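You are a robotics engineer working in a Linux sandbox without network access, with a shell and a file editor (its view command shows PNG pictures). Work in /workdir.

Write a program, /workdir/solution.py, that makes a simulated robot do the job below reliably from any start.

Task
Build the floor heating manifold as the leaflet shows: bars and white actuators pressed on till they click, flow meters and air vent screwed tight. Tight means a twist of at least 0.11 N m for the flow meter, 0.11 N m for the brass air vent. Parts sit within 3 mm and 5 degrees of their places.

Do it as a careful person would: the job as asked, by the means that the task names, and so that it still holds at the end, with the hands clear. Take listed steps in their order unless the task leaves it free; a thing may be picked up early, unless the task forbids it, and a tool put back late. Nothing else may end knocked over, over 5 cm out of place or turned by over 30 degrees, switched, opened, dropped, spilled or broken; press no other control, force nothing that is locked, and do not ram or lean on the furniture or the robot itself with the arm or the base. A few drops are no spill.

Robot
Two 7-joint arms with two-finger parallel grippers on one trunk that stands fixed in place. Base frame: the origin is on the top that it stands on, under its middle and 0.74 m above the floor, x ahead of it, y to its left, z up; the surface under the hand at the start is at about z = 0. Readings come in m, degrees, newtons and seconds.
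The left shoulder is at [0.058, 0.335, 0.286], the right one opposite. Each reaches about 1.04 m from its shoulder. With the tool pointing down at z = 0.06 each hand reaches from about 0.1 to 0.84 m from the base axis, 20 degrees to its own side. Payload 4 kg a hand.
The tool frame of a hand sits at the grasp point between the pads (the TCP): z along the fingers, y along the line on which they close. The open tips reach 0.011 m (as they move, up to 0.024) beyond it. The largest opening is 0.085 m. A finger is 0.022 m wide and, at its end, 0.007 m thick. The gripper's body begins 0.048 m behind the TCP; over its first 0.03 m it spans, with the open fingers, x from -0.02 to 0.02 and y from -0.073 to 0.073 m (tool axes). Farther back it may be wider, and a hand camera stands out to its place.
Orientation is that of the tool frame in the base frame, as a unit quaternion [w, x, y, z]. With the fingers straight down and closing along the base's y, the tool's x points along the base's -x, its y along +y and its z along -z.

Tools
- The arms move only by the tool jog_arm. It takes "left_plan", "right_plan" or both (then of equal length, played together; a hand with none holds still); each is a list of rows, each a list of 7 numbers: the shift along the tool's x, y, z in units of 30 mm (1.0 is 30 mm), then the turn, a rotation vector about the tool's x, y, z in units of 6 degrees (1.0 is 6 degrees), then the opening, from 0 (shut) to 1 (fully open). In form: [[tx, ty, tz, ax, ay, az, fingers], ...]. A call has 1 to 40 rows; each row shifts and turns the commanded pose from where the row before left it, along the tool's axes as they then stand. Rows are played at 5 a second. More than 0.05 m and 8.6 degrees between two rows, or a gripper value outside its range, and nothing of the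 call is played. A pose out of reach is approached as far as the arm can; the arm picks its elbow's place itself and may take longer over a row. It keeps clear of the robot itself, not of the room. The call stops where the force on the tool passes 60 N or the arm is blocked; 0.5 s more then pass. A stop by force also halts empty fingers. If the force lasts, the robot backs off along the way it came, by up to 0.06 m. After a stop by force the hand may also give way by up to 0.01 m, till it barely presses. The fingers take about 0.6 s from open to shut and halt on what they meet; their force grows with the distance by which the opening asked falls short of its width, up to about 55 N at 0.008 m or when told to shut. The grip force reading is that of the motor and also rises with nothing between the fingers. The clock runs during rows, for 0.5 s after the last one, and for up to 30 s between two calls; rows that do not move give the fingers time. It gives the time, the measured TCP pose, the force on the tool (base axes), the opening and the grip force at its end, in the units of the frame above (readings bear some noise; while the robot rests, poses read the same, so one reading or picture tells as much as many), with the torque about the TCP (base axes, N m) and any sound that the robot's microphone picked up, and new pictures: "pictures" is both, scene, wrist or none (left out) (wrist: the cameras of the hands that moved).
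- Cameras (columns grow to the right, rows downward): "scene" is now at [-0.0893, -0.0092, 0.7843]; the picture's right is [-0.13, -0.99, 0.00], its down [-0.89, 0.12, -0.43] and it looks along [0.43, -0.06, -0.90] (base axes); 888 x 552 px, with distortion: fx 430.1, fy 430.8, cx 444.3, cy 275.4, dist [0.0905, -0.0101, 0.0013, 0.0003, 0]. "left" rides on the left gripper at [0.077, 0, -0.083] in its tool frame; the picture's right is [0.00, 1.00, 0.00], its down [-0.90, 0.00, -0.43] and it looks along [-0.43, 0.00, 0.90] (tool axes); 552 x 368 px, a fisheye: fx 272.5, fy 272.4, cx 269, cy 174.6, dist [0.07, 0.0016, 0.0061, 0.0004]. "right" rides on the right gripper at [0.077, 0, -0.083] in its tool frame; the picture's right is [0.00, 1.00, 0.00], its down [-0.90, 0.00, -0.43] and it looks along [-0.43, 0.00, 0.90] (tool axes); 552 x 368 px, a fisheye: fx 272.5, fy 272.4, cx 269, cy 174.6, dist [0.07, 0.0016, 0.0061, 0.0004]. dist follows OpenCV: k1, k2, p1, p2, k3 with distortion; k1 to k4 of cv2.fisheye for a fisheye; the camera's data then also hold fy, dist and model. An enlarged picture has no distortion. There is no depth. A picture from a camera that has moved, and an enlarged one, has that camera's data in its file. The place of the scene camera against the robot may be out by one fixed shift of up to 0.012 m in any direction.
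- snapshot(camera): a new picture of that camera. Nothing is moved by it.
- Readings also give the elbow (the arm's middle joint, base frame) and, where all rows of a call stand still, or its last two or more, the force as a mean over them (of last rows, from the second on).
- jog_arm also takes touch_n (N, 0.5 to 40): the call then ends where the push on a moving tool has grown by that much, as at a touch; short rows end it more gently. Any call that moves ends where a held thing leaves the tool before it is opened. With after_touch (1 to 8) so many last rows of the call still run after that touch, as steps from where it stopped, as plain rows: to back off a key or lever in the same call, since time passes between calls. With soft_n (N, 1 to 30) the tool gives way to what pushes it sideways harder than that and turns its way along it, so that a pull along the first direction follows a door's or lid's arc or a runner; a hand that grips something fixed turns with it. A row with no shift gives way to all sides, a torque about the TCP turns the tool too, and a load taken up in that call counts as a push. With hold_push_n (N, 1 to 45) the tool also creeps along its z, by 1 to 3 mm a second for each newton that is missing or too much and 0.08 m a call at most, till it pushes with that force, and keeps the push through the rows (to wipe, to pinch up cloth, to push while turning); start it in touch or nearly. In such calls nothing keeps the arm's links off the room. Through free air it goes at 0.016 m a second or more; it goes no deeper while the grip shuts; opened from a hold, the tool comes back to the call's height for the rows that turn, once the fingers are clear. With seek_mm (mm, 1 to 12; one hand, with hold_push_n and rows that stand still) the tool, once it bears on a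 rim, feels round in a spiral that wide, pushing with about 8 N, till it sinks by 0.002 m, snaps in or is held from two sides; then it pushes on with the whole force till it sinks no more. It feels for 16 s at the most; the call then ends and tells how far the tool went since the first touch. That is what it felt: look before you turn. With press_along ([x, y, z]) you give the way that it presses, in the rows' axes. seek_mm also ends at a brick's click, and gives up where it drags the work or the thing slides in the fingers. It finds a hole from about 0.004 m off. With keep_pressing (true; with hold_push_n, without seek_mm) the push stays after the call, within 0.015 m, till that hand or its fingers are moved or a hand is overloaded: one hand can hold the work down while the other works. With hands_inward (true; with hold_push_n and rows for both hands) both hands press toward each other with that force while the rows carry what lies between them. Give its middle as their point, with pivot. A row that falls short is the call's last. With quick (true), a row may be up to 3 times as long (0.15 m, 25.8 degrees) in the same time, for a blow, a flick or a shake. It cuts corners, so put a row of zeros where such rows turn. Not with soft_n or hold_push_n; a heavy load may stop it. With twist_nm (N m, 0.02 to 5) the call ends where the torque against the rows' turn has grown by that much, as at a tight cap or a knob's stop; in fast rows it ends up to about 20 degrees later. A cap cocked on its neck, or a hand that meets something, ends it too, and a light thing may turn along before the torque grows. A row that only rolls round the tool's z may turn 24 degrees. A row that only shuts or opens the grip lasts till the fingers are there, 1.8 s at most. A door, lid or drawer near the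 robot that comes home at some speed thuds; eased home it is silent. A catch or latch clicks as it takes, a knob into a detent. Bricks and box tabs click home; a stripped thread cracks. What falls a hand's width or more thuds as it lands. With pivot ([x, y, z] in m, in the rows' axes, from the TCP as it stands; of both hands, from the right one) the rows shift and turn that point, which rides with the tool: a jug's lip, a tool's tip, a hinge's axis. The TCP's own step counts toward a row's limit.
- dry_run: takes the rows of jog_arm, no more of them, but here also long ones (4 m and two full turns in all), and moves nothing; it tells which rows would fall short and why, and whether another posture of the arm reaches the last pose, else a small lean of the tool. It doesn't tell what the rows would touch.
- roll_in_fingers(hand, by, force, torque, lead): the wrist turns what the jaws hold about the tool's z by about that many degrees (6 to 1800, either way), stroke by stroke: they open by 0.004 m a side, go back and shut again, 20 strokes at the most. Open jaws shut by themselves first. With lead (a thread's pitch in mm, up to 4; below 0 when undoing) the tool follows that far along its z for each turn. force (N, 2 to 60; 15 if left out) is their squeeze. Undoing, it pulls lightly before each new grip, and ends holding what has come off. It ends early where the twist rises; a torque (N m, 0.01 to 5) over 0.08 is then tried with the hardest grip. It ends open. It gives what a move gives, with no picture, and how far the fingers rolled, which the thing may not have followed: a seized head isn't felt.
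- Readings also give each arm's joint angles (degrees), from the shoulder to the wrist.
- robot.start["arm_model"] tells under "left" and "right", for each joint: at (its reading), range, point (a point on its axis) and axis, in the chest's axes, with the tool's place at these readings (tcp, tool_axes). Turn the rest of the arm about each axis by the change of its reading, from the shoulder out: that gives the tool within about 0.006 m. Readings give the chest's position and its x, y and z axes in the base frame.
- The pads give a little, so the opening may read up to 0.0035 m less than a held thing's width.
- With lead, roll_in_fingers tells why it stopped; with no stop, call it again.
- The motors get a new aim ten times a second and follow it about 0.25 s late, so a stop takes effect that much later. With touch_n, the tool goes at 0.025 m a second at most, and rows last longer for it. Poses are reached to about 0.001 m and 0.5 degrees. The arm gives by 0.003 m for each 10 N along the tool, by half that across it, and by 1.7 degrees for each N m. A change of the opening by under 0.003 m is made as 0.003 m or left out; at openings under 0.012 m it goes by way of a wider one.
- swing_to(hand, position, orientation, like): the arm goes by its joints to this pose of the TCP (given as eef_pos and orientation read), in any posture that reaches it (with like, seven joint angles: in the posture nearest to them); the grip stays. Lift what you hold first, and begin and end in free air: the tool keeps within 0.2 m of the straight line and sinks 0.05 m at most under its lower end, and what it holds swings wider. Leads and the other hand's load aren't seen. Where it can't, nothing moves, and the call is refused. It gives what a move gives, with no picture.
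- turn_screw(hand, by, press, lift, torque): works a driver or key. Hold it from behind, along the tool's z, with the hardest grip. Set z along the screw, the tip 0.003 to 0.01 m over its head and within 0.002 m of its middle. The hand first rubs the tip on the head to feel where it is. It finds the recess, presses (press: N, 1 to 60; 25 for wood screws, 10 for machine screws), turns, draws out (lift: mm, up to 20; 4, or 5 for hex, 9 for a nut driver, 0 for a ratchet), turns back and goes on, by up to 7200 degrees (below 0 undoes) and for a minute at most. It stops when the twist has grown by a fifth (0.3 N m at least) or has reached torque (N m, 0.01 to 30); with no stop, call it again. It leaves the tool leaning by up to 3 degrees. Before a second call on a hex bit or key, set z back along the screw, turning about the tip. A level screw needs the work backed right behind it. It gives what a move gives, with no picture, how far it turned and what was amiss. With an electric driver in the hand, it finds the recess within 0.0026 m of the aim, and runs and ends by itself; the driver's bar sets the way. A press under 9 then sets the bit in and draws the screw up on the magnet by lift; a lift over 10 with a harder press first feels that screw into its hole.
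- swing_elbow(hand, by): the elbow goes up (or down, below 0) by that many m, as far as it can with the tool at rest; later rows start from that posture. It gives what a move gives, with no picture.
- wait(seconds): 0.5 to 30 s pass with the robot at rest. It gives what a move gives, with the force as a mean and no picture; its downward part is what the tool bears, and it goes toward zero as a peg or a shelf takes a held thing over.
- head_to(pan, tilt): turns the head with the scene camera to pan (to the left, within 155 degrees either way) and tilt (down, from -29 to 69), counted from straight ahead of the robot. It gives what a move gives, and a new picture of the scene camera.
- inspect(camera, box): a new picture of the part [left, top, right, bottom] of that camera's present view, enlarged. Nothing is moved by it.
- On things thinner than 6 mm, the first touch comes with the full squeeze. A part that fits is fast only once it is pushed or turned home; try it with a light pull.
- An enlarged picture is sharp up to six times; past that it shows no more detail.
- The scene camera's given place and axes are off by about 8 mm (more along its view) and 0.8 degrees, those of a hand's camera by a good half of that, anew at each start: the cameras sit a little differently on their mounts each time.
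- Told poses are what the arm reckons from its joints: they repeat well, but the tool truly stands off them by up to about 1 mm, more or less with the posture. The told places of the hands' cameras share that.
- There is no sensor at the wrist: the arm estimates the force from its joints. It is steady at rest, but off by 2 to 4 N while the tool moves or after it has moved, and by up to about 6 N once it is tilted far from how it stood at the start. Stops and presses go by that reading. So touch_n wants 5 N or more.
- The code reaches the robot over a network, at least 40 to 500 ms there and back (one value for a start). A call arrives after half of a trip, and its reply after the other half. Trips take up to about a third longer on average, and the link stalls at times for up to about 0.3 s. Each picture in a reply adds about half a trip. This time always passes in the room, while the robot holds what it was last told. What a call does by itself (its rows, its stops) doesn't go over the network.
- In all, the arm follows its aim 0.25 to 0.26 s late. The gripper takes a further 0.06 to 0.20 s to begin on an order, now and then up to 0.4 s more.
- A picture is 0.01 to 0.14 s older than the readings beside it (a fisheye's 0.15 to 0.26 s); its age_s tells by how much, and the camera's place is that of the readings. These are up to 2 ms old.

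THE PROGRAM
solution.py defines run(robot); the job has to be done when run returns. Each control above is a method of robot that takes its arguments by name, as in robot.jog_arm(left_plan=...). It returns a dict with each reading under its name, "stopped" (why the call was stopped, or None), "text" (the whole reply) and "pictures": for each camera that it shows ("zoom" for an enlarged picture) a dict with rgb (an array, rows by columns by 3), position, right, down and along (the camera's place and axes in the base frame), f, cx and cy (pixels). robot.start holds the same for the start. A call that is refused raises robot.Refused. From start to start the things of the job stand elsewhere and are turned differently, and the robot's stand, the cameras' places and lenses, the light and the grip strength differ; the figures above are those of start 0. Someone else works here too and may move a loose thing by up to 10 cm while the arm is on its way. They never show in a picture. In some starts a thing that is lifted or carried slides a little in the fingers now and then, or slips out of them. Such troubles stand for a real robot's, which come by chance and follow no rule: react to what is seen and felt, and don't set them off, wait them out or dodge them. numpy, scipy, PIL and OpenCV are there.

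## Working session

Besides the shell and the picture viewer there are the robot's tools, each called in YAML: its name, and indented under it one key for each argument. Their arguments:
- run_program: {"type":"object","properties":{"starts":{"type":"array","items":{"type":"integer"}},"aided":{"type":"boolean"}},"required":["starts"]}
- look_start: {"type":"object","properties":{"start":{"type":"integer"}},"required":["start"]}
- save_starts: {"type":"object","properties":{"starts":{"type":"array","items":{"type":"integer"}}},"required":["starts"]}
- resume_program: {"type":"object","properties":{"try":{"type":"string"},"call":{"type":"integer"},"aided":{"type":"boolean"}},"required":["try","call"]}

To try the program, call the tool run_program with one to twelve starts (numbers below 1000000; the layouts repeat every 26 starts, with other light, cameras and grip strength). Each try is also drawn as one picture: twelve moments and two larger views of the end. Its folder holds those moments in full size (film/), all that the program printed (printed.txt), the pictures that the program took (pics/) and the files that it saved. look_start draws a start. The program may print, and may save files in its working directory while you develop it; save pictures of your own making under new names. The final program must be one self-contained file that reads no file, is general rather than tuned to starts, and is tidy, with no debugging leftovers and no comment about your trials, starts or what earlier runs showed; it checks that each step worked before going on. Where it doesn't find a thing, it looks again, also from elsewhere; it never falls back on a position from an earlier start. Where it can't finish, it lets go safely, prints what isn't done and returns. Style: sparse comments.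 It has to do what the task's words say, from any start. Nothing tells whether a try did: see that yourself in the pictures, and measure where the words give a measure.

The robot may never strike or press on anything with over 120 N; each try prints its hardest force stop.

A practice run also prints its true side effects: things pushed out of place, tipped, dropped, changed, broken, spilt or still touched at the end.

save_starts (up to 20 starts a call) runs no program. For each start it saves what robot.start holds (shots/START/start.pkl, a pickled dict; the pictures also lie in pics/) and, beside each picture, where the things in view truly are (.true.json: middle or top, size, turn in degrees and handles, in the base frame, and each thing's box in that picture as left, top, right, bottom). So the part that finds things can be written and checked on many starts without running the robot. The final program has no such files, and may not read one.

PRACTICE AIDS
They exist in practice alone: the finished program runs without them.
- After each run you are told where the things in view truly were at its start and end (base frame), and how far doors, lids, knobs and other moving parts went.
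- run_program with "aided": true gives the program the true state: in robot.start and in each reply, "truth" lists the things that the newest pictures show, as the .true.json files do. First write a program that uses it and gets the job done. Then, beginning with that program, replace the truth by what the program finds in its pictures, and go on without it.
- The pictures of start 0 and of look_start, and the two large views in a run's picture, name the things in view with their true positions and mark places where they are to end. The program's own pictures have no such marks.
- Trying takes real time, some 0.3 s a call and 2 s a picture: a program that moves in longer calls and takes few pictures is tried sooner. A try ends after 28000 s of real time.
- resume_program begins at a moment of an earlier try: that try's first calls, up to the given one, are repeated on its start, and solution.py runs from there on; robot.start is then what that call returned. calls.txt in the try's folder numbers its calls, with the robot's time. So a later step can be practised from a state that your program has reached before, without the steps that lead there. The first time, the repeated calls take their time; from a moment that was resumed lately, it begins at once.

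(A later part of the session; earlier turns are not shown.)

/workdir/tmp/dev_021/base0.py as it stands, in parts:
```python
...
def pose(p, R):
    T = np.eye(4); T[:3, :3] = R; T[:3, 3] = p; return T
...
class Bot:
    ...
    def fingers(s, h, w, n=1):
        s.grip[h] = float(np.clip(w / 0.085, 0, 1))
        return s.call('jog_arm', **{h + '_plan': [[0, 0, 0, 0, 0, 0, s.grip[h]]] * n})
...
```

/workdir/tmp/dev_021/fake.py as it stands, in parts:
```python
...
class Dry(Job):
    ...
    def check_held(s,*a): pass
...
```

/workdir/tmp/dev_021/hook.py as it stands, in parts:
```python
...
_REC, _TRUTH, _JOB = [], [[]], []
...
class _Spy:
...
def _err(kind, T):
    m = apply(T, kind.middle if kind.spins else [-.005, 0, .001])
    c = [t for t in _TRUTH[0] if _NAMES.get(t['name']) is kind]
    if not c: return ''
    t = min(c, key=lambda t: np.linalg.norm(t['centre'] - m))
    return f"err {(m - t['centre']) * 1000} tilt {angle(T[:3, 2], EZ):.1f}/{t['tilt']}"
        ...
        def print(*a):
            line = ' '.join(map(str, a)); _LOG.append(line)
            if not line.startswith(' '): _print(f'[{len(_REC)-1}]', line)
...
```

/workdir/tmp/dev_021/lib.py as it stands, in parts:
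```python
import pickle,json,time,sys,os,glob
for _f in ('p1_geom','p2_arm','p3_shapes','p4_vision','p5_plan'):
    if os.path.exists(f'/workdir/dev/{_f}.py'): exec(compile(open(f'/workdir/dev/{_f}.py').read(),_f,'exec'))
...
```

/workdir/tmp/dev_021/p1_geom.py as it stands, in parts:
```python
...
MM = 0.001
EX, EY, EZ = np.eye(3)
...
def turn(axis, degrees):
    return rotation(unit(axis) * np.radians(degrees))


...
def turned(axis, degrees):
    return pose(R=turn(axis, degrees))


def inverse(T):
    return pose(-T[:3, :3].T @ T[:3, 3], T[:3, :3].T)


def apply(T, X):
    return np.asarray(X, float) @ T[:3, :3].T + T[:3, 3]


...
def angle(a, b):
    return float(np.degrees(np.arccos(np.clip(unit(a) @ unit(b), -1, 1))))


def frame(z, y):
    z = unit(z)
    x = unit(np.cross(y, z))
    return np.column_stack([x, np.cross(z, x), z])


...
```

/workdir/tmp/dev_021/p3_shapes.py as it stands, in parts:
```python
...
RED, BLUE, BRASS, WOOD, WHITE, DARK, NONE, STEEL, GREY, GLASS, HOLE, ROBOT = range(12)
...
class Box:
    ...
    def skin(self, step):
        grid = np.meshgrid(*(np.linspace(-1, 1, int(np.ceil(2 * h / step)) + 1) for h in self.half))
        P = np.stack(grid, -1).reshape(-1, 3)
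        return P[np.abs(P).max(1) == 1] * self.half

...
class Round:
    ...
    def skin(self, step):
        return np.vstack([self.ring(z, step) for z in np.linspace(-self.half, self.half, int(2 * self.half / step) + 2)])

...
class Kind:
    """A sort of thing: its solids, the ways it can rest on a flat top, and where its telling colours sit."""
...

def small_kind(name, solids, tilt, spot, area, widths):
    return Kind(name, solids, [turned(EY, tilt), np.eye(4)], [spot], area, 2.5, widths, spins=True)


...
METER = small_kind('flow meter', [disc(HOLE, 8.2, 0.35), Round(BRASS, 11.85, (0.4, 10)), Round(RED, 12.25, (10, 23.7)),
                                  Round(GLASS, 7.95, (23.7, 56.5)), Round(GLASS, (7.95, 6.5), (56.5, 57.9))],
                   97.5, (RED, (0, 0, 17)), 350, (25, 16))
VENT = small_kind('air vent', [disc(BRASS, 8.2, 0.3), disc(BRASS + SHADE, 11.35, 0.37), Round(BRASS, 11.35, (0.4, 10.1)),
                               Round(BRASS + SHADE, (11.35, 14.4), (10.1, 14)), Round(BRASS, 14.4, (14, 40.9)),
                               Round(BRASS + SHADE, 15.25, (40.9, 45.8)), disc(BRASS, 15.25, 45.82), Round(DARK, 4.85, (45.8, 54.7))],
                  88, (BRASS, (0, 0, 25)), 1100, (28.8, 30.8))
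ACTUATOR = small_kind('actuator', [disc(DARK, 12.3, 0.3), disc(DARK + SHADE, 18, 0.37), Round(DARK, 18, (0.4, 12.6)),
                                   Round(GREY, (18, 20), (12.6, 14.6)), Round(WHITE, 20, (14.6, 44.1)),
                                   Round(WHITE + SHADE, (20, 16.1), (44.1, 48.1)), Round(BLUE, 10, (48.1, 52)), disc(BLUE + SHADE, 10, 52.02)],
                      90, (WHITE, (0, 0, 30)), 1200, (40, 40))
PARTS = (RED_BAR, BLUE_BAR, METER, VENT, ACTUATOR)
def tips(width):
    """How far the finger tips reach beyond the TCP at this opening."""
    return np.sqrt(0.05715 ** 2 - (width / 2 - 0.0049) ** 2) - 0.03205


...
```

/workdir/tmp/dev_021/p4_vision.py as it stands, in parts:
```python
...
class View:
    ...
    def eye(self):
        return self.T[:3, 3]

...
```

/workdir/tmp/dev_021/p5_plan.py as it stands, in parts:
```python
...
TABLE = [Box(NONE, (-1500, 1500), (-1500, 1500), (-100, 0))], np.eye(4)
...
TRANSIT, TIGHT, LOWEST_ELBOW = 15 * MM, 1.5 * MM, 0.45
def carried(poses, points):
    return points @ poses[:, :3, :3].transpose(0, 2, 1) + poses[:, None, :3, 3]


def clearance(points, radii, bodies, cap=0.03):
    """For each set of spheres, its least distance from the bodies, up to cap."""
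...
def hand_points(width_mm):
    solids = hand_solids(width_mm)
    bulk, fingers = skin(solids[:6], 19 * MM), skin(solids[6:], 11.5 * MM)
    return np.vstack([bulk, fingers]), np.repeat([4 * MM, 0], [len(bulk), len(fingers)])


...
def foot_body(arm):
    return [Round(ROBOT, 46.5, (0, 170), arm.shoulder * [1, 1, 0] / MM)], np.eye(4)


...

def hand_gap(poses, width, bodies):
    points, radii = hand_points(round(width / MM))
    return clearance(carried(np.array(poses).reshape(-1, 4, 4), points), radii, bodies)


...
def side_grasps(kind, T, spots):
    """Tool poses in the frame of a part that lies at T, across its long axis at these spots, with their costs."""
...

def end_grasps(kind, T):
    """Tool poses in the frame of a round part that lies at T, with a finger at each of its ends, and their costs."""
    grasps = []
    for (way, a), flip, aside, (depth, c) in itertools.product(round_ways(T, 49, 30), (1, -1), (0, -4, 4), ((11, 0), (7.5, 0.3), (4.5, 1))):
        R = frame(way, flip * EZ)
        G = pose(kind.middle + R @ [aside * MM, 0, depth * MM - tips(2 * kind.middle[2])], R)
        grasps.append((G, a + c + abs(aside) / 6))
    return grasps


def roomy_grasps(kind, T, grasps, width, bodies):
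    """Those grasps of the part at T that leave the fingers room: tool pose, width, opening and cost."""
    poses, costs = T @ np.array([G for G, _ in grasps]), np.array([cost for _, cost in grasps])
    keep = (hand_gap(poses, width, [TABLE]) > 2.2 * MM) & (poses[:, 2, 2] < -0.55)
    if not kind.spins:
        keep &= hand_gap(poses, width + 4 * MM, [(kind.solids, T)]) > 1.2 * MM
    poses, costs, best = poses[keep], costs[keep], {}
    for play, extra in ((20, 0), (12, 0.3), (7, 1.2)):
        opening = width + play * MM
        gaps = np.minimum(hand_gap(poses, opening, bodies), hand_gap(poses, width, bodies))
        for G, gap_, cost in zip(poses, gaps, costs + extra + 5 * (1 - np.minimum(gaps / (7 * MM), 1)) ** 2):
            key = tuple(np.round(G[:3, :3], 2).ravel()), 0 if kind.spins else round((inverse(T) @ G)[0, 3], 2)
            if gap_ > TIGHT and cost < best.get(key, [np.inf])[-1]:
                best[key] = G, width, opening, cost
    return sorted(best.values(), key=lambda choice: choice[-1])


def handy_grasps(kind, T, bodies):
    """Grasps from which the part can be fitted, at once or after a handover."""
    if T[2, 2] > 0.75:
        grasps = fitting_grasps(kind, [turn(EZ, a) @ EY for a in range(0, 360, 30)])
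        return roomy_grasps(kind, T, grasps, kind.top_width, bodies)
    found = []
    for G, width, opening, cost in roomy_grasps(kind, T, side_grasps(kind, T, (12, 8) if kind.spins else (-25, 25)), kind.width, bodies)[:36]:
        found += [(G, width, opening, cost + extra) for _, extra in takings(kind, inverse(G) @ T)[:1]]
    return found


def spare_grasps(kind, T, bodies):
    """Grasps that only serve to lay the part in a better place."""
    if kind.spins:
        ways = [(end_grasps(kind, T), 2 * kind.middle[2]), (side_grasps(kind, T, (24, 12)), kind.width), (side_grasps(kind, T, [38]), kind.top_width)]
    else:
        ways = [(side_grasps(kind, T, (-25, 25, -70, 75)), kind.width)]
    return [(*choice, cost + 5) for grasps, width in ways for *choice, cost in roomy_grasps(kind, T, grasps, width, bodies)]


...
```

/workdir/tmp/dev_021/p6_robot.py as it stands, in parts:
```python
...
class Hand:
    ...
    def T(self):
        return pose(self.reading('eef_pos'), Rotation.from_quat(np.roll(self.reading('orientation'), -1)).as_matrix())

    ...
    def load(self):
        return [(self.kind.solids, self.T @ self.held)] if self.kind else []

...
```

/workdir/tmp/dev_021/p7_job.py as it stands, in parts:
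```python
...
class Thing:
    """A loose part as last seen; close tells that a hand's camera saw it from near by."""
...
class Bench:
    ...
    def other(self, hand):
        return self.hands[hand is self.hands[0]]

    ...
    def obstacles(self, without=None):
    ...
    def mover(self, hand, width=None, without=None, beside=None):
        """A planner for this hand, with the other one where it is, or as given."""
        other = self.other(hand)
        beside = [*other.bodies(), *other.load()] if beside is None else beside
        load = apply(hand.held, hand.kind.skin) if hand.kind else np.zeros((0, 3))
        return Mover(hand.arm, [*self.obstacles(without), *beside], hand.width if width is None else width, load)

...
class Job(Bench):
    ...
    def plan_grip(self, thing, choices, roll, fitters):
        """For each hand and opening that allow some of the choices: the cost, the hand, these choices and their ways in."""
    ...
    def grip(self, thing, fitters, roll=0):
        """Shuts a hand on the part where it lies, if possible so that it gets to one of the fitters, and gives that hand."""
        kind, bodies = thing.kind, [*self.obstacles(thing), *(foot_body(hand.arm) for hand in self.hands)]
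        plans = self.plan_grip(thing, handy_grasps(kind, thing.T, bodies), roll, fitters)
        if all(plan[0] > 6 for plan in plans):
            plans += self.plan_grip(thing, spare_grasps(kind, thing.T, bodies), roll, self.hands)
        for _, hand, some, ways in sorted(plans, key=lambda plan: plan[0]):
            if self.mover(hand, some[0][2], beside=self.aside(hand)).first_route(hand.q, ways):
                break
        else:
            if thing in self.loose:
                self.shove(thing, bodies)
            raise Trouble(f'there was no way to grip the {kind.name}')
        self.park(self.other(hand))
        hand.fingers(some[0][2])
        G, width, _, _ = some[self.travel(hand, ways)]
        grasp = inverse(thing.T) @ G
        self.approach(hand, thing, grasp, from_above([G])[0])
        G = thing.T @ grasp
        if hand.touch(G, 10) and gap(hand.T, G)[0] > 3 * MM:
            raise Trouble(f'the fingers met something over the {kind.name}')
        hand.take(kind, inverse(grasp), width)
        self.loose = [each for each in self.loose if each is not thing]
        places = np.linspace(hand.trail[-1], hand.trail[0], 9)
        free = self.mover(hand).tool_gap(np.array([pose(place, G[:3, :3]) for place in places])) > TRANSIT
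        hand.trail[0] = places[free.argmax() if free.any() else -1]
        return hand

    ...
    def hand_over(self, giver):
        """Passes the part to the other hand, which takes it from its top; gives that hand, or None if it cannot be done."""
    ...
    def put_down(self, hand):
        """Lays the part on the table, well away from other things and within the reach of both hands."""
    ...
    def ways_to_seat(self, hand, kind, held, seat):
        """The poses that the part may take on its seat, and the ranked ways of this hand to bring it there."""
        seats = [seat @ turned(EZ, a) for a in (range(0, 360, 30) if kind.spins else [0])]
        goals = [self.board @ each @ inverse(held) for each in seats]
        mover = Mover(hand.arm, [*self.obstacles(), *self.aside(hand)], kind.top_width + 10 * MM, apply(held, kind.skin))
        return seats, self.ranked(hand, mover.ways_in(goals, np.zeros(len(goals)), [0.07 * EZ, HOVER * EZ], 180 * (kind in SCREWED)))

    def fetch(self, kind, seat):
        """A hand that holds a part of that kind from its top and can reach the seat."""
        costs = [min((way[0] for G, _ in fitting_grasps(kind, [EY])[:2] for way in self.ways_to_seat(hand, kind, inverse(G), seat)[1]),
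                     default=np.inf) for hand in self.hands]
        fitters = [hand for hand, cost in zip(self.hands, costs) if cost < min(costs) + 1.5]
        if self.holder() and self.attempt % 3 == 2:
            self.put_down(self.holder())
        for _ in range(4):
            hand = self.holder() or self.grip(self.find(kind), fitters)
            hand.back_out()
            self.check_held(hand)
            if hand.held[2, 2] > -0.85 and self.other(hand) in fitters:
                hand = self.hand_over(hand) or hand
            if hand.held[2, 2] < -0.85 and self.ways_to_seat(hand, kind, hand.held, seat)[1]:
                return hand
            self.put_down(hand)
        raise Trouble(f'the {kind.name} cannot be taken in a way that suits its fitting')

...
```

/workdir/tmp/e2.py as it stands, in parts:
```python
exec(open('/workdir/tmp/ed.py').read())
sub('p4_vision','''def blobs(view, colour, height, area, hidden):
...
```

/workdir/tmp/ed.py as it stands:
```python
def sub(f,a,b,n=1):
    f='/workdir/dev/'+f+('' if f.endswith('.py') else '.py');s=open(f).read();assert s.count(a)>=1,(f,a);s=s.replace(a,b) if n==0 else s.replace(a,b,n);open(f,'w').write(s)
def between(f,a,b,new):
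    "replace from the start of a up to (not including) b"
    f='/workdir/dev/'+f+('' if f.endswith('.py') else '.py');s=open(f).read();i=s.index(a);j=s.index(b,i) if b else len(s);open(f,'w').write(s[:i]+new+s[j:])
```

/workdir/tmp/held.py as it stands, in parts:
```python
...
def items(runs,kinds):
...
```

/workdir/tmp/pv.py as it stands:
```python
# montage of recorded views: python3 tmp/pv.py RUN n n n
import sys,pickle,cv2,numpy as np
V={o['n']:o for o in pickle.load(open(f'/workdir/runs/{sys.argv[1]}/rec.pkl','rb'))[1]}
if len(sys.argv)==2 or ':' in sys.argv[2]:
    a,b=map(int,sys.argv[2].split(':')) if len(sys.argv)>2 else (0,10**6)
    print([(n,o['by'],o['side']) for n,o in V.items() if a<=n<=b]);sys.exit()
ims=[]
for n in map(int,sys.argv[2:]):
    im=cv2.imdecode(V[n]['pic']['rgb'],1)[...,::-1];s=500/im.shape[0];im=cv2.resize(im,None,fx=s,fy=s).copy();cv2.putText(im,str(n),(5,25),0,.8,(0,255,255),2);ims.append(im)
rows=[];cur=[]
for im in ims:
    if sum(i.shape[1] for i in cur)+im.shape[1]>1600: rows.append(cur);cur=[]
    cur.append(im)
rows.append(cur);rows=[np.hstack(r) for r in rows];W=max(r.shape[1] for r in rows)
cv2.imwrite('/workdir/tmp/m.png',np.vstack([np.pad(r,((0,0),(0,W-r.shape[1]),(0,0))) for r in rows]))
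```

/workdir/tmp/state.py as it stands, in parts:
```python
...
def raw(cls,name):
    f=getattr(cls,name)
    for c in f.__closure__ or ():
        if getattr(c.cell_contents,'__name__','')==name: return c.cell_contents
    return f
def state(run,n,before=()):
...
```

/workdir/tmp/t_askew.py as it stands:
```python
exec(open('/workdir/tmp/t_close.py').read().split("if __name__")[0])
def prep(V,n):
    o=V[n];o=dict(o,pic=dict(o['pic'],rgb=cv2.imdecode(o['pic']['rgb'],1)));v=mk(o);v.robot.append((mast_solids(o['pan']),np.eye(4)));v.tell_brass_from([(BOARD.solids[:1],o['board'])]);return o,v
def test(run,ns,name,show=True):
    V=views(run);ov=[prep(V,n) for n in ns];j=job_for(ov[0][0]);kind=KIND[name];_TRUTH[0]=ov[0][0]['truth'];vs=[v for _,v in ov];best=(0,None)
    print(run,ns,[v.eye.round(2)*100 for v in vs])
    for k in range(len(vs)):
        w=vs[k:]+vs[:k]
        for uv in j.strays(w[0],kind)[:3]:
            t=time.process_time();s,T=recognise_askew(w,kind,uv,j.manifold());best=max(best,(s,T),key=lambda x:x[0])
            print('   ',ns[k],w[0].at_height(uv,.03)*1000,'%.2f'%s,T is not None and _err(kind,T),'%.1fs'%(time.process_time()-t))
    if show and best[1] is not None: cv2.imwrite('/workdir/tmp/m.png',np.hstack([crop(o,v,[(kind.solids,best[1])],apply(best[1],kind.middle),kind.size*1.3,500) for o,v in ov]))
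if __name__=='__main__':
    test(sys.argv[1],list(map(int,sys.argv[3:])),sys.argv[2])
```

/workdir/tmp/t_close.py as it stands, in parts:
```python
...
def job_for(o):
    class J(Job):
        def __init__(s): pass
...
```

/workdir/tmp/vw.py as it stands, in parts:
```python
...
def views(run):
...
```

```bash
cd /workdir && cat > tmp/t_drop.py <<'E'
import pickle,glob,sys,numpy as np
np.set_printoptions(suppress=True,precision=0,linewidth=200)
for f in sorted(sum((glob.glob(f'/workdir/runs/{a}/rec.pkl') for a in sys.argv[1:]),[])):
    rec=pickle.load(open(f,'rb'));rec=rec[0] if isinstance(rec,tuple) else rec
    for k,(n,a,r) in enumerate(rec):
        if isinstance(r,str): continue
        st=str(r.get('stopped'))
        if 'left the tool' in st or 'thud' in str(r.get('heard')):
            h='left' if '(left' in st or 'left_plan' in a else 'right'
            print(f[14:-8],k,n,'SLIP' if 'left the' in st else '',r.get('heard'),np.array(r.get(h+'_eef_pos',[0]))*1000)
E
python3 tmp/t_drop.py '021_start3' '019_*' '018_*'; F='travel\|^        \|refit_board\|observe $\|stopped in row'; grep -v "$F" runs/021_start3/log.txt | awk '/\[740\] build/,/\[1120\]/' | cut -c1-150 | grep -v "check_held\|approach" | head -40
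```

```text
018_start10 95 jog_arm SLIP None [ 413. -548.   60.]
018_start10 111 jog_arm SLIP None [ 413. -546.   59.]
018_start10 215 swing_to SLIP thud, thud [378. 146. 381.]
018_start10 216 jog_arm  thud, thud [378. 146. 381.]
018_start11 49 jog_arm SLIP None [424. 352. 135.]
018_start11 1096 swing_to SLIP None [291. 162. 136.]
018_start11 1159 swing_to SLIP thud [ 410. -272.  130.]
018_start15 93 swing_to SLIP thud [ 469. -574.  358.]
018_start15 115 swing_to SLIP thud [ 468. -468.  350.]
018_start15 137 swing_to SLIP thud [ 387. -472.  185.]
018_start15 305 swing_to SLIP None [260. 110. 120.]
018_start15 341 swing_to SLIP thud [398.  27. 158.]
018_start15 492 swing_to SLIP thud, thud [400.  63. 184.]
018_start15 573 swing_to SLIP thud, thud [348. 111. 141.]
018_start15 593 swing_to SLIP thud [343. 211. 120.]
018_start15 675 swing_to SLIP thud [332.  65. 202.]
018_start15 809 swing_to SLIP None [227. 132. 106.]
018_start3 217 swing_to SLIP thud [383.  46. 160.]
018_start3 260 swing_to SLIP thud [344.  60. 187.]
018_start3 337 swing_to SLIP thud [394.  60. 112.]
018_start3 577 swing_to SLIP thud [362. 131. 199.]
019_start10 76 swing_to SLIP None [ 332. -115.  140.]
019_start18 54 swing_to SLIP None [383.  26. 114.]
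019_start18 69 jog_arm SLIP None [387.  15.  98.]
019_start18 109 jog_arm SLIP None [ 341. -251.   98.]
019_start18 212 swing_to SLIP thud, thud [340.  -2. 127.]
019_start18 541 swing_to SLIP None [307.  83. 102.]
019_start18 616 swing_to SLIP None [314.  74.  97.]
019_start21 309 swing_to SLIP None [304. 124. 100.]
019_start21 347 swing_to SLIP thud [341.  26. 189.]
019_start24 328 swing_to SLIP thud [298. 364. 184.]
019_start24 396 swing_to SLIP None [ 340. -175.  110.]
019_start24 414 swing_to SLIP None [ 277. -412.  100.]
021_start3 335 jog_arm  thud [ 386. -186.  189.]
021_start3 551 jog_arm  thud [ 207. -168.  187.]
021_start3 575 swing_to SLIP None [ 192. -424.  123.]
021_start3 668 swing_to SLIP None [281.  86. 103.]
021_start3 694 swing_to SLIP None [307. 119. 108.]
021_start3 738 jog_arm  thud [ 211. -203.  187.]
021_start3 1117 swing_to SLIP None [442. -23. 101.]
021_start3 1169 jog_arm  thud [ 203. -176.  187.]
021_start3 1273 swing_to SLIP thud [343.  10. 153.]
  [740] build FAILED the actuator slipped out of the fingers
actuator: the actuator slipped out of the fingers
  [745] 2146s cpu 1.3 on_seat NONE
  [762] 2187s cpu 1.2 grip left w 39.2 p [ 0.   0.  51.1] axis [  0.    0.  -57.3]
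  [772] 2202s cpu 1.8 set_on left over seat [0.  0.1 1.2] F [1.2 1.  1.3] q [  71.   41.    2.   82.   -1.   57. -130.]
      [773] jog_arm heard: snap
  [774] 2205s cpu 0.0 press z 65.9
  [776] 2208s cpu 9.2 build ======== actuator DONE rolled 0
  [791] 2245s cpu 14.7 examine actuator at [ 297.  -430.5   30. ] NONE
  [802] 2276s cpu 21.0 examine actuator at [ 624.6 -430.1   30. ] NONE
  [827] 2353s cpu 3.2 examine actuator at [ 204.9 -155.8   30. ] NONE
  [846] 2405s cpu 20.6 examine actuator at [ 28.5 397.3  30. ] NONE
  [873] 2487s cpu 2.5 examine actuator at [ 232.7 -327.2   30. ] NONE
  [893] 2537s cpu 2.0 examine actuator at [ 361.5 -324.6   30. ] NONE
  [904] build FAILED no actuator is to be found
actuator: no actuator is to be found
  [934] 2636s cpu 6.5 examine actuator at [  62.7 -160.1   30. ] NONE
  [955] 2682s cpu 20.2 examine actuator at [628.7   3.6  30. ] NONE
  [975] 2747s cpu 14.6 examine actuator at [ 69.9 436.   30. ] NONE
  [1010] 2852s cpu 9.6 examine actuator at [ 117.9 -377.6   30. ] NONE
  [1024] 2875s cpu 27.2 examine actuator at [ 625.3 -425.6   30. ] NONE
  [1049] 2952s cpu 2.1 examine actuator at [ 362.8 -318.4   30. ] NONE
  [1068] build FAILED no actuator is to be found
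actuator: no actuator is to be found
  [1096] 3051s cpu 21.7 examine actuator at [ 293.9 -431.5   30. ] score 0.44 [ -10.3 -249.5   25.4] err [-0.1  0.5 -1.6] tilt 140.3/146
  [1110] 3097s cpu 4.0 grip right w 39.2 p [-12.   -0.   10.1] axis [57.3  0.  -0. ]
      [1117] swing_to stopped (right hand): the held thing left the tool; the commanded pose is now the measured one
  [1117] hand_over FAILED the actuator slipped out of the fingers
  [1117] build FAILED the actuator slipped out of the fingers
actuator: the actuator slipped out of the fingers
  [1141] 3160s cpu 2.7 grip right w 39.7 p [-12.    0.   10.1] axis [57.3 -0.   0. ]
  [1163] 3207s cpu 10.5 hand_over left w 39.7 p [-0.   0.  51.1] axis [  0.   -0.  -57.3] at [355.7 107.7 129.7]
      [1169] jog_arm heard: thud
DROPPED ON PURPOSE actuator at [-91.8  -0.6 162.1]
  [1171] build FAILED the actuator slipped out of the fingers
actuator: the actuator slipped out of the fingers
  [1180] 3240s cpu 1.4 on_seat NONE
  [1204] 3286s cpu 8.3 examine actuator at [86.1  7.8 30. ] score 0.70 [-214.9  181.2   19.5] err [-0.8  0.1 -0.5] tilt 89.7/90
  [1221] 3326s cpu 4.5 grip right w 39.2 p [32.9 -0.  29.1] axis [-49.6   0.  -28.6]
  [1230] 3343s cpu 2.3 put_down [271.2 124.2 134. ]
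```

```bash
cd /workdir && cat > tmp/t_rests.py <<'E'
import pickle,glob,sys,numpy as np,collections
C=collections.defaultdict(set)
for f in sorted(glob.glob('/workdir/runs/01[89]_*/rec.pkl')+glob.glob('/workdir/runs/02*/rec.pkl')):
    rec,V=pickle.load(open(f,'rb'))
    for o in V:
        if o['by'] in('check_held',) or not o['truth']: continue
        for t in o['truth']:
            if 'foot_top_z' in t and t['foot_top_z'][0]<0.0135 and any(w in t['name'] for w in('bar','meter','actuator','vent')):
                C[t['name'].split()[-1],t['tilt'],t['foot_top_z'][0],t['centre'][2]].add((f[14:-8],tuple(np.round(t['centre'][:2],2))))
for k in sorted(C): print(k,len(C[k]),sorted({a for a,b in C[k]})[:3] if len(C[k])<6 else '')
E
python3 tmp/t_rests.py
```

```text
('actuator', 0, 0.012, 0.038) 3 ['021_start10', '021_start25', '021_start3']
('actuator', 90, -0.008, 0.02) 11 
('actuator', 90, -0.007, 0.02) 4 ['018_start11', '018_start14', '020_start22']
('actuator', 90, -0.006, 0.02) 2 ['018_start15']
('actuator', 90, -0.005, 0.02) 7 
('actuator', 90, -0.004, 0.02) 15 
('actuator', 90, -0.002, 0.02) 3 ['019_start18', '021_start3']
('actuator', 90, -0.001, 0.02) 2 ['018_start15', '020_start10']
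('actuator', 90, 0.0, 0.02) 90 
('actuator', 90, 0.004, 0.032) 1 ['020_start22']
('actuator', 90, 0.005, 0.032) 1 ['020_start10']
('actuator', 90, 0.007, 0.035) 1 ['020_start22']
('actuator', 146, -0.01, 0.027) 1 ['020_start10']
('actuator', 146, -0.009, 0.027) 1 ['021_start3']
('actuator', 146, -0.008, 0.027) 1 ['019_start18']
('actuator', 146, -0.006, 0.027) 1 ['021_start3']
('actuator', 180, 0.012, 0.038) 1 ['020_start17']
('bar', 0, 0.0, 0.03) 4 ['018_start11', '018_start9', '020_start17']
('bar', 0, 0.012, 0.042) 1 ['020_start10']
('bar', 2, 0.01, 0.044) 1 ['021_start17']
('bar', 31, 0.01, 0.06) 1 ['020_start17']
('bar', 53, -0.02, 0.05) 1 ['019_start10']
('bar', 58, 0.013, 0.06) 1 ['021_start20']
('bar', 60, -0.01, 0.024) 1 ['020_start12']
('bar', 80, -0.008, 0.018) 77 
('bar', 82, 0.006, 0.033) 1 ['020_start25']
('bar', 178, -0.008, 0.026) 1 ['020_start10']
('meter', 0, 0.012, 0.041) 7 
('meter', 94, 0.005, 0.024) 1 ['021_start12']
('meter', 98, -0.75, -0.728) 1 ['018_start10']
('meter', 98, -0.01, 0.012) 6 
('meter', 98, -0.009, 0.012) 2 ['018_start15', '019_start18']
('meter', 98, -0.007, 0.011) 18 
('meter', 98, -0.007, 0.012) 1 ['018_start6']
('meter', 98, -0.006, 0.012) 1 ['021_start3']
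('meter', 98, -0.005, 0.012) 97 
('meter', 98, 0.002, 0.023) 1 ['021_start12']
('meter', 98, 0.002, 0.024) 1 ['021_start12']
('meter', 98, 0.003, 0.024) 2 ['021_start12', '021_start17']
('vent', 0, 0.012, 0.04) 1 ['020_start22']
('vent', 82, 0.003, 0.029) 1 ['020_start10']
('vent', 88, -0.008, 0.015) 4 ['019_start21', '020_start10', '020_start25']
('vent', 88, -0.007, 0.015) 2 ['020_start10', '021_start20']
('vent', 88, -0.006, 0.015) 4 ['018_start15', '019_start19', '019_start21']
('vent', 88, -0.005, 0.015) 1 ['019_start24']
('vent', 88, -0.004, 0.015) 11 
('vent', 88, -0.001, 0.015) 30 
```

```bash
cd /workdir && cat > tmp/e3.py <<'E'
exec(open('/workdir/tmp/ed.py').read())
sub('p3_shapes','''def small_kind(name, solids, tilt, spot, area, widths):
    return Kind(name, solids, [turned(EY, tilt), np.eye(4)], [spot], area, 2.5, widths, spins=True)''','''def small_kind(name, solids, tilts, spot, area, widths):
    return Kind(name, solids, [turned(EY, tilt) for tilt in tilts], [spot], area, 2.5, widths, spins=True)''')
sub('p3_shapes',"97.5, (RED,","(97.5, 0), (RED,")
sub('p3_shapes',"88, (BRASS,","(88, 0), (BRASS,")
sub('p3_shapes',"90, (WHITE,","(90, 0, 146), (WHITE,")
between('p5_plan','def end_grasps(','def roomy_grasps(','''def nips(kind, T):
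    """Tool poses at all headings in the frame of a round part that lies at T, with their costs, grouped by the width between
    the fingers. A part that lies slantwise between them may turn as they shut."""
    middle, level, found = apply(T, kind.middle), T[:3, 2] * [1, 1, 0], {}
    points = apply(T, skin(kind.solids, 2 * MM)) - middle
    for heading, pitch, aside in itertools.product(range(0, 360, 15), range(-48, 49, 12), (0, -4, 4, -8, 8)):
        R = frame(-EZ, turn(EZ, heading) @ (level + 0.02 * EY)) @ turn(EY, pitch)
        across = points[np.abs(points @ R[:, 0] - aside * MM) < 11 * MM] @ R[:, 1]
        width, slant = np.ptp(across) // (3 * MM) * 3 * MM, level @ level * np.sin(np.radians(2 * heading)) ** 2
        for depth, cost in ((11, 0), (7.5, 0.3), (4.5, 1)):
            G = pose(middle + R @ [aside * MM, (across.min() + across.max()) / 2, depth * MM - tips(width)], R)
            found.setdefault(width, []).append((inverse(T) @ G, cost + 3 * slant + (pitch / 30) ** 2 + abs(aside) / 6))
    return [(grasps, width) for width, grasps in found.items()]


''')
sub('p5_plan','''        ways = [(end_grasps(kind, T), 2 * kind.middle[2]), (side_grasps(kind, T, (24, 12)), kind.width), (side_grasps(kind, T, [38]), kind.top_width)]''',
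'''        ways = [*nips(kind, T), (side_grasps(kind, T, (24, 12)), kind.width), (side_grasps(kind, T, [38]), kind.top_width)]''')
sub('p5_plan','''    return [(*choice, cost + 5) for grasps, width in ways for *choice, cost in roomy_grasps(kind, T, grasps, width, bodies)]''',
'''    found = [(*choice, cost + 5) for grasps, width in ways for *choice, cost in roomy_grasps(kind, T, grasps, width, bodies)]
    return sorted(found, key=lambda choice: choice[-1])[:150]''')
E
python3 tmp/e3.py; grep -n "round_ways" dev/p5_plan.py; cat > tmp/t_lane2.py <<'E'
exec(open("/workdir/tmp/t_push.py").read().rsplit("if __name__",1)[0])
def sp(j,th):
    bodies=[*j.obstacles(th),*(foot_body(h.arm) for h in j.hands)]
    t=time.process_time();ch=spare_grasps(th.kind,th.T,bodies);t1=time.process_time()-t
    plans=j.plan_grip(th,ch,0,j.hands);print('  spare',len(ch),'%.1fs %.1fs'%(t1,time.process_time()-t),'openings',len({c[2] for c in ch}),'plans',len(plans))
    for c,hand,some,ways in sorted(plans,key=lambda p:p[0])[:2]:
        G,w,o,cost=some[ways[0][1]];print('    ',hand.side,'%.1f'%c,'w',round(w*1000),'open',round(o*1000),'z',G[:3,2]*10,'y',G[:3,1]*10,'held',(inverse(G)@th.T)[:3,2]*10,apply(inverse(G),th.middle)*1000,'gap %.1f'%(hand_gap(G,o,bodies)[0]*1000))
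if __name__=='__main__':
  for run_,n,kind in (('021_start17',224,METER),('021_start12',378,METER),('021_start12',401,METER),('021_start12',431,METER),('021_start12',453,METER),('020_start25',390,VENT),('020_start12',478,ACTUATOR),('020_start10',835,ACTUATOR)):
    j,V=state(run_,n);th=[t for t in j.loose if t.kind is kind and t.close][0];print(run_,n,apply(inverse(j.board),th.middle)*1000,th.T[:3,2]*10)
    for h in j.hands: j.link.state[h.side+'_joint angles']=h.home
    sp(j,th)
  j,V=state('020_start17',523)
  th=Thing(ACTUATOR,pose([.292,-.133,.038])@turned(EX,180)@pose(-ACTUATOR.middle),1,True);j.loose=[th];sp(j,th)
E
OPENBLAS_NUM_THREADS=1 timeout 570 python3 tmp/t_lane2.py 2>&1 | cut -c1-230
```

```text
207:def round_ways(T, reach, cheap):
216:        axis, depths, ways = EZ, ((13, 0), (10, 0.1), (7.5, 0.4), (5, 1.5)), round_ways(T, 37, 20)
021_start17 224 [-20.8  -4.1  23.5] [-1.4 -9.8 -1.3]
  spare 4 54.9s 55.1s openings 2 plans 2
     right 10.9 w 60 open 80 z [-2.1 -0.2 -9.8] y [ 1.1 -9.9  0. ] held [-2.2  9.6  1.8] [-8.   0.7 14.8] gap 3.4
     left 11.0 w 60 open 80 z [-2.1 -0.2 -9.8] y [ 1.1 -9.9  0. ] held [-2.2  9.6  1.8] [-8.   0.7 14.8] gap 3.4
021_start12 378 [ 6.9  1.3 23.5] [-7.1  6.9 -1.3]
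  spare 11 59.2s 59.9s openings 4 plans 7
     left 10.1 w 45 open 65 z [  0.  -0. -10.] y [ -0. -10.  -0.] held [-7.1 -6.9  1.3] [ 0.  -3.2 14.8] gap 4.0
     right 10.5 w 45 open 65 z [  0.  -0. -10.] y [ -0. -10.  -0.] held [-7.1 -6.9  1.3] [ 0.  -3.2 14.8] gap 4.0
021_start12 401 [14.2 36.5 23.5] [-2.9  9.5 -1.3]
  spare 1 58.3s 58.5s openings 1 plans 2
     left 9.9 w 60 open 80 z [ -0.  -0. -10.] y [  0.3 -10.   -0. ] held [-2.6 -9.6  1.3] [ 8.  -0.8 14.8] gap 4.5
     right 10.1 w 60 open 80 z [ -0.  -0. -10.] y [  0.3 -10.   -0. ] held [-2.6 -9.6  1.3] [ 8.  -0.8 14.8] gap 4.5
021_start12 431 [17.6 25.7 23.5] [-1.2  9.8 -1.3]
  spare 0 59.8s 59.8s openings 0 plans 0
021_start12 453 [18.9 76.1 23.5] [-0.7  9.9 -1.3]
  spare 1 54.5s 54.6s openings 1 plans 2
     left 9.7 w 57 open 77 z [ 2.1  0.2 -9.8] y [  0.7 -10.   -0. ] held [-0.3 -9.9  1.3] [ 4.  -0.3 15.5] gap 3.4
     right 10.8 w 57 open 77 z [ 2.1  0.2 -9.8] y [  0.7 -10.   -0. ] held [-0.3 -9.9  1.3] [ 4.  -0.3 15.5] gap 3.4
020_start25 390 [111.9 -27.5  14.7] [ 0.1 10.   0.3]
  spare 0 23.4s 23.4s openings 0 plans 0
020_start12 478 [-169.3 -141.8   20. ] [ 2.1 -9.8  0. ]
  spare 4 15.6s 15.8s openings 1 plans 1
     right 9.4 w 57 open 77 z [-5.9  0.3 -8.1] y [ -0.5 -10.    0. ] held [ 2.1  9.7 -1.5] [ 0.   1.  12.5] gap 7.8
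020_start10 835 [-205.9  194.4   20. ] [ 0. 10.  0.]
  spare 82 12.5s 14.0s openings 12 plans 9
     right 6.8 w 51 open 71 z [-4.1  0.  -9.1] y [ 0. 10.  0.] held [-0. 10. -0.] [ 0.   0.  10.3] gap 7.8
     left 6.8 w 51 open 71 z [-4.1  0.  -9.1] y [ 0. 10.  0.] held [-0. 10. -0.] [ 0.   0.  10.3] gap 7.8
  spare 13 58.5s 58.9s openings 2 plans 4
     left 6.3 w 39 open 59 z [  0.   0. -10.] y [ -0. -10.   0.] held [ 0.  0. 10.] [ 0.   0.  15.7] gap 5.8
     right 6.5 w 39 open 59 z [  0.   0. -10.] y [ -0. -10.   0.] held [ 0.  0. 10.] [ 0.   0.  15.7] gap 5.8
```

```bash
cd /workdir && cat > tmp/e4.py <<'E'
exec(open('/workdir/tmp/ed.py').read())
between('p5_plan','def roomy_grasps(','def handy_grasps(','''def roomy_grasps(kind, T, grasps, width, bodies):
    """Those grasps of the part at T that leave the fingers room: tool pose, width, opening and cost."""
    poses, costs, best = T @ np.array([G for G, _ in grasps]), np.array([cost for _, cost in grasps]), {}
    keep = (poses[:, 2, 2] < -0.55) & (hand_gap(poses, width, [TABLE]) > 2.2 * MM)
    keep[keep] = clearance(carried(poses[keep], hand_points(round(width / MM))[0][::11]), 0, bodies, TIGHT) >= TIGHT
    if not kind.spins:
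        keep &= hand_gap(poses, width + 4 * MM, [(kind.solids, T)]) > 1.2 * MM
    poses, costs = poses[keep], costs[keep]
    shut = hand_gap(poses, width, bodies, 7 * MM)
    poses, costs, shut = (values[shut > TIGHT] for values in (poses, costs, shut))
    for play, extra in ((20, 0), (12, 0.3), (7, 1.2)):
        opening = width + play * MM
        gaps = np.minimum(hand_gap(poses, opening, bodies, 7 * MM), shut)
        for G, gap_, cost in zip(poses, gaps, costs + extra + 5 * (1 - gaps / (7 * MM)) ** 2):
            key = tuple(np.round(G[:3, :3], 2).ravel()), 0 if kind.spins else round((inverse(T) @ G)[0, 3], 2)
            if gap_ > TIGHT and cost < best.get(key, [np.inf])[-1]:
                best[key] = G, width, opening, cost
    return sorted(best.values(), key=lambda choice: choice[-1])


''')
sub('p5_plan','''def hand_gap(poses, width, bodies):
    points, radii = hand_points(round(width / MM))
    return clearance(carried(np.array(poses).reshape(-1, 4, 4), points), radii, bodies)''','''def hand_gap(poses, width, bodies, cap=0.03):
    points, radii = hand_points(round(width / MM))
    return clearance(carried(np.array(poses).reshape(-1, 4, 4), points), radii, bodies, cap)''')
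sub('p5_plan','''itertools.product(range(0, 360, 15), range(-48, 49, 12), (0, -4, 4, -8, 8)):''','''itertools.product(range(0, 360, 10), (0, -6, 6, -13, 13, -22, 22, -33, 33, -45, 45), range(-9, 10, 3)):''')
E
python3 tmp/e4.py; OPENBLAS_NUM_THREADS=1 timeout 570 python3 tmp/t_lane2.py 2>&1 | cut -c1-230
```

```text
021_start17 224 [-20.8  -4.1  23.5] [-1.4 -9.8 -1.3]
  spare 8 3.9s 4.3s openings 2 plans 4
     right 9.7 w 60 open 80 z [-2.2 -0.1 -9.7] y [  0.3 -10.   -0. ] held [-1.4  9.8  1.7] [-6.   0.5 14.8] gap 6.9
     left 9.8 w 60 open 80 z [-1.  -0.  -9.9] y [  0.3 -10.   -0. ] held [-1.5  9.8  1.5] [-9.   0.5 14.8] gap 4.5
021_start12 378 [ 6.9  1.3 23.5] [-7.1  6.9 -1.3]
  spare 35 4.5s 6.1s openings 8 plans 13
     left 10.5 w 42 open 62 z [  0.  -0. -10.] y [ -0.9 -10.   -0. ] held [-7.7 -6.3  1.3] [ 3.  -0.3 15.3] gap 5.1
     left 10.5 w 51 open 71 z [  0.  -0. -10.] y [  0.9 -10.   -0. ] held [-6.5 -7.5  1.3] [ 3.  -0.3 13.8] gap 5.0
021_start12 401 [14.2 36.5 23.5] [-2.9  9.5 -1.3]
  spare 3 3.2s 3.5s openings 2 plans 4
     left 10.8 w 60 open 80 z [ -0.  -0. -10.] y [ -0.6 -10.   -0. ] held [-3.4 -9.3  1.3] [ 9.  -0.9 14.8] gap 3.5
     right 11.1 w 60 open 80 z [ -0.  -0. -10.] y [ -0.6 -10.   -0. ] held [-3.4 -9.3  1.3] [ 9.  -0.9 14.8] gap 3.5
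021_start12 431 [17.6 25.7 23.5] [-1.2  9.8 -1.3]
  spare 3 3.6s 3.8s openings 1 plans 2
     left 10.2 w 60 open 72 z [ 1.  -0.1 -9.9] y [ -0.6 -10.    0. ] held [-1.9 -9.8  1.1] [ 6.  -0.5 11.8] gap 2.3
     right 11.1 w 60 open 72 z [ 1.  -0.1 -9.9] y [ -0.6 -10.    0. ] held [-1.9 -9.8  1.1] [ 6.  -0.5 11.8] gap 2.3
021_start12 453 [18.9 76.1 23.5] [-0.7  9.9 -1.3]
  spare 2 3.3s 3.4s openings 1 plans 2
     left 9.5 w 57 open 77 z [ 1.   0.1 -9.9] y [  0.7 -10.   -0. ] held [-0.2 -9.9  1.3] [ 9.  -0.3 15.5] gap 3.8
     right 9.9 w 57 open 77 z [ 1.   0.1 -9.9] y [  0.7 -10.   -0. ] held [-0.2 -9.9  1.3] [ 9.  -0.3 15.5] gap 3.8
020_start25 390 [111.9 -27.5  14.7] [ 0.1 10.   0.3]
  spare 6 4.1s 4.4s openings 2 plans 4
     right 10.3 w 54 open 74 z [-3.7  0.  -9.3] y [ 0.1 10.   0. ] held [ 0.1 10.  -0.3] [-9.   0.1 13.2] gap 2.9
     left 10.7 w 54 open 74 z [ 1.  -0.  -9.9] y [ 0.1 10.   0. ] held [-0.  10.  -0.3] [-3.   0.1 16.2] gap 1.6
020_start12 478 [-169.3 -141.8   20. ] [ 2.1 -9.8  0. ]
  spare 7 2.8s 3.0s openings 1 plans 1
     right 14.0 w 57 open 77 z [-7.   1.  -7.1] y [-1.3 -9.9  0. ] held [ 2.4  9.4 -2.4] [ 3.   1.3 15.5] gap 1.5
020_start10 835 [-205.9  194.4   20. ] [ 0. 10.  0.]
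  spare 103 4.7s 6.4s openings 12 plans 8
     right 6.8 w 51 open 71 z [-3.7  0.  -9.3] y [ 0. 10.  0.] held [-0. 10. -0.] [ 0.   0.  10.3] gap 5.7
     left 6.9 w 51 open 71 z [-3.7  0.  -9.3] y [ 0. 10.  0.] held [-0. 10. -0.] [ 0.   0.  10.3] gap 5.7
  spare 41 8.3s 9.8s openings 3 plans 6
     left 6.0 w 39 open 59 z [ 1.  -0.  -9.9] y [ -0. -10.   0.] held [-1.   0.   9.9] [ 0.   0.  12.2] gap 6.8
     right 6.3 w 39 open 59 z [-1.   0.  -9.9] y [ -0. -10.   0.] held [1.  0.  9.9] [ 0.   0.  12.2] gap 5.3
```

```bash
cd /workdir && cat > tmp/e5.py <<'E'
exec(open('/workdir/tmp/ed.py').read())
sub('p7_job','''            self.check_held(hand)
            if hand.held[2, 2] > -0.85 and self.other(hand) in fitters:
                hand = self.hand_over(hand) or hand
            if hand.held[2, 2] < -0.85 and self.ways_to_seat(hand, kind, hand.held, seat)[1]:
                return hand
            self.put_down(hand)
''','''            if abs(hand.held[1, 2 * kind.spins]) < 0.1:
                self.check_held(hand)
                if hand.held[2, 2] > -0.85 and self.other(hand) in fitters:
                    hand = self.hand_over(hand) or hand
                if hand.held[2, 2] < -0.85 and self.ways_to_seat(hand, kind, hand.held, seat)[1]:
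                    return hand
            self.put_down(hand)
''')
sub('p7_job','''        for _, hand, some, ways in sorted(plans, key=lambda plan: plan[0]):
            if self.mover(hand, some[0][2], beside''','''        if self.attempt % 3 == 2 and thing in self.loose:
            plans = [plan for plan in plans if plan[0] < 11]
        for _, hand, some, ways in sorted(plans, key=lambda plan: plan[0]):
            if self.mover(hand, some[0][2], beside''')
E
python3 tmp/e5.py; python3 tmp/pv.py 021_start3 668:700;  python3 tmp/pv.py 021_start3 776:800; cat > tmp/t_obs.py <<'E'
exec(open("/workdir/tmp/state.py").read().rsplit("if __name__",1)[0])
run_=sys.argv[1];V=views(run_)
for n in map(int,sys.argv[2:]):
    o,v=prep(V,n);j=job_for(o);_TRUTH[0]=o['truth'];t=time.process_time();raw(Bench,'observe')(j,v)
    print(n,o['by'],'%.1fs'%(time.process_time()-t),[(t.kind.name,round(float(t.score),2),bool(t.close),_err(t.kind,t.T)) for t in j.loose])
E
cat tmp/t_scene2.py | head -20 | cut -c1-200
```

```text
[(671, 'look_over', 'left'), (673, 'confirm', 'left'), (674, 'confirm', 'left'), (676, 'examine', 'left'), (678, 'examine', 'left'), (680, 'examine', 'left'), (684, 'approach', 'left'), (686, 'approach', 'left'), (691, 'check_held', 'left'), (697, 'look_over', 'left'), (699, 'confirm', 'left')]
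[(779, 'look_over', None), (781, 'look_over', 'right'), (784, 'look_over', 'right'), (787, 'examine', 'right'), (789, 'examine', 'right'), (791, 'examine', 'right'), (798, 'examine', 'right'), (800, 'examine', 'right')]
exec(open("/workdir/tmp/t_askew.py").read().rsplit("if __name__",1)[0])
import re
for d in sorted(glob.glob('/workdir/runs/019_*')+glob.glob('/workdir/runs/020_start25')+glob.glob('/workdir/runs/018_start1[13456]'))[int(sys.argv[1])::2]:
    V=views(d.split('/')[-1]);ns=[k for k in V if V[k]['by']=='set_up'];o,v=prep(V,ns[-1]);j=job_for(o);board=o['board']
    j.board=None;o1=V[ns[-2]];v1=mk(dict(o1,pic=dict(o1['pic'],rgb=cv2.imdecode(o1['pic']['rgb'],1))));v1.robot.append((mast_solids(0),np.eye(4)));j.edge=None
    rough=j.spot(v1,BOARD,v1.cover(v1.robot,0))[0].T;j.board=board
    v.T=board@inverse(rough)@v.T;fit([v],BOARD,board,np.zeros(6),[10,6,4,3],lens=[8,8,8,.6,.6,.6])
    f=j.spot(v,LEAFLET,v.cover(v.robot,0));j.leaflet=f[0].T
    ts=[t for o_ in V.values() for t in o_['truth'] or [] if 'leaf' in t['name']]
    t=ts[0];G=pose([*t['centre'][:2],0],turn(EZ,t['yaw']+90))@pose([-.0965,0,0]);e=lambda T:'%.0f %.0f %.1f'%(*(inverse(G)@T)[:2,3]*1000,np.degrees(rotvec(inverse(G)@T))[2])
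    j.loose=[];j.hands=[];Bench.observe.__closure__[[getattr(c.cell_contents,'__name__','')=='observe' for c in Bench.observe.__closure__].index(True)].cell_contents(j,v)
    E=[min((th.middle-t['centre'] for t in o['truth']),key=np.linalg.norm)[:2]*1000 for th in j.loose]
    print(d[-11:],'leaflet',e(f[0].T),'%.2f'%f[0].score,'z %.1f'%(f[0].T[2,3]*1000),'parts',len(E),np.median(E,0),np.abs(E).max(0))
```

```bash
cd /workdir && export OPENBLAS_NUM_THREADS=1; python3 tmp/t_obs.py 021_start3 671 673 674 676 779 781 784 787 789 791 2>&1 | cut -c1-330; (timeout 500 python3 tmp/t_scene2.py 0 > tmp/s0.txt 2>&1 & timeout 500 python3 tmp/t_scene2.py 1 > tmp/s1.txt 2>&1; wait); cat tmp/s0.txt tmp/s1.txt | cut -c1-150
```

```text
671 look_over 0.9s [('actuator', 0.51, False, 'err [0.4 0.5 0.2] tilt 146.0/146')]
673 confirm 0.5s [('actuator', 0.52, True, 'err [0.2 0.3 0.2] tilt 146.0/146')]
674 confirm 0.4s [('actuator', 0.53, True, 'err [1.  0.9 0.2] tilt 146.0/146')]
676 examine 0.4s [('actuator', 0.52, True, 'err [ 0.1 -0.2  0.2] tilt 146.0/146')]
779 look_over 2.2s []
781 look_over 1.3s []
784 look_over 1.6s [('actuator', 0.33, False, 'err [0.5 0.4 0.2] tilt 146.0/146')]
787 examine 0.6s [('actuator', 0.45, True, 'err [-0.4  1.4  0.2] tilt 146.0/146')]
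789 examine 0.5s [('actuator', 0.46, True, 'err [14.9 -9.4  0.2] tilt 146.0/146')]
791 examine 0.0s []
018_start11 leaflet 1 -3 0.1 0.63 z -1.7 parts 8 [1.8 1.2] [5.4 4.1]
018_start14 leaflet 3 -2 1.0 0.66 z -1.7 parts 8 [ 0.2 -1.2] [2.8 2.1]
018_start16 leaflet 3 -2 0.6 0.63 z -1.7 parts 9 [0.5 0.4] [1.9 1.5]
019_start12 leaflet 4 -2 -0.8 0.62 z -1.7 parts 7 [ 2.3 -2.3] [3.1 4. ]
019_start18 leaflet -2 -3 0.8 0.67 z -1.7 parts 8 [-0.8 -1.3] [1.9 3.2]
019_start20 leaflet 3 -1 0.7 0.67 z -1.7 parts 8 [0.2 0.2] [3.6 3.4]
019_start22 leaflet 1 -2 0.5 0.60 z -1.7 parts 7 [2.3 1.7] [6.4 7.2]
019_start24 leaflet 3 -3 -0.1 0.67 z -1.7 parts 8 [1.4 1. ] [3.7 9.7]
018_start13 leaflet 6 0 -1.7 0.57 z -1.7 parts 8 [ 0.5 -0.2] [8. 1.]
018_start15 leaflet 2 -2 0.2 0.61 z -1.7 parts 6 [-0.2 -0.2] [1.2 3.2]
019_start10 leaflet 1 0 1.0 0.58 z -1.7 parts 7 [-3.1  0.2] [4.8 4.7]
019_start17 leaflet 3 -1 0.1 0.57 z -1.7 parts 8 [-0.2  0.5] [2.7 2.6]
019_start19 leaflet 5 -0 -1.0 0.59 z -1.7 parts 8 [-0.1 -1.1] [2.1 7.3]
019_start21 leaflet 7 1 -2.1 0.59 z -1.7 parts 8 [ 0.2 -0.7] [8.9 6.6]
019_start23 leaflet 1 -6 0.6 0.55 z -1.7 parts 8 [ 0.9 -0.5] [3.5 6.1]
020_start25 leaflet 4 -0 0.0 0.62 z -1.7 parts 8 [-1.3 -1.6] [10.7  7.6]
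```

```bash
cd /workdir && export OPENBLAS_NUM_THREADS=1; cat > tmp/t_act.py <<'E'
exec(open("/workdir/tmp/state.py").read().rsplit("if __name__",1)[0])
for d in sorted(glob.glob('/workdir/runs/019_*')+glob.glob('/workdir/runs/021_*'))[int(sys.argv[1])::2]:
    V=views(d.split('/')[-1]);out=[]
    for n,o in V.items():
        if o['by']=='confirm' and o['fitted']>=6:
            o,v=prep(V,n);j=job_for(o);_TRUTH[0]=o['truth'];raw(Bench,'observe')(j,v)
            for t in j.loose:
                c=min((x for x in o['truth'] if 'actu' in x['name']),key=lambda x:np.linalg.norm(x['centre']-t.middle));e=np.linalg.norm(c['centre']-t.middle)*1000
                if t.close: out.append(('%.2f'%t.score)+(f' BAD {n} e{e:.0f} {angle(t.T[:3,2],EZ):.0f}/{c["tilt"]}' if e>3 or abs(angle(t.T[:3,2],EZ)-c['tilt'])>5 else ''))
    print(d[-11:],out)
E
(timeout 560 python3 tmp/t_act.py 0 > tmp/s0.txt 2>&1 & timeout 560 python3 tmp/t_act.py 1 > tmp/s1.txt 2>&1; wait); cat tmp/s0.txt tmp/s1.txt | cut -c1-250
```

```text
019_start10 []
019_start17 ['0.75', '0.72', '0.77']
019_start19 ['0.75', '0.79', '0.76']
019_start21 ['0.75', '0.76', '0.72']
019_start23 ['0.75', '0.75', '0.78']
021_start10 ['0.85', '0.80', '0.71', '0.70']
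021_start17 []
021_start25 ['0.81', '0.72', '0.81', '0.78']
019_start12 ['0.74', '0.77', '0.77', '0.74']
019_start18 ['0.76', '0.79', '0.73', '0.79', '0.78', '0.76', '0.56', '0.57', '0.53', '0.52', '0.56', '0.55', '0.56', '0.53', '0.54', '0.53', '0.56', '0.55', '0.54', '0.55', '0.42 BAD 832 e3 146/146', '0.62', '0.57', '0.56', '0.55', '0.58', '0.61', '0
019_start20 ['0.79', '0.79', '0.78']
019_start22 ['0.80', '0.79', '0.74']
019_start24 ['0.78', '0.78', '0.79', '0.74', '0.78']
021_start12 []
021_start20 ['0.78', '0.72', '0.79', '0.78', '0.81']
/021_start3 ['0.72', '0.77', '0.78', '0.78', '0.79', '0.77', '0.52', '0.53', '0.71', '0.90', '0.45', '0.46', '0.79', '0.78', '0.76']
```

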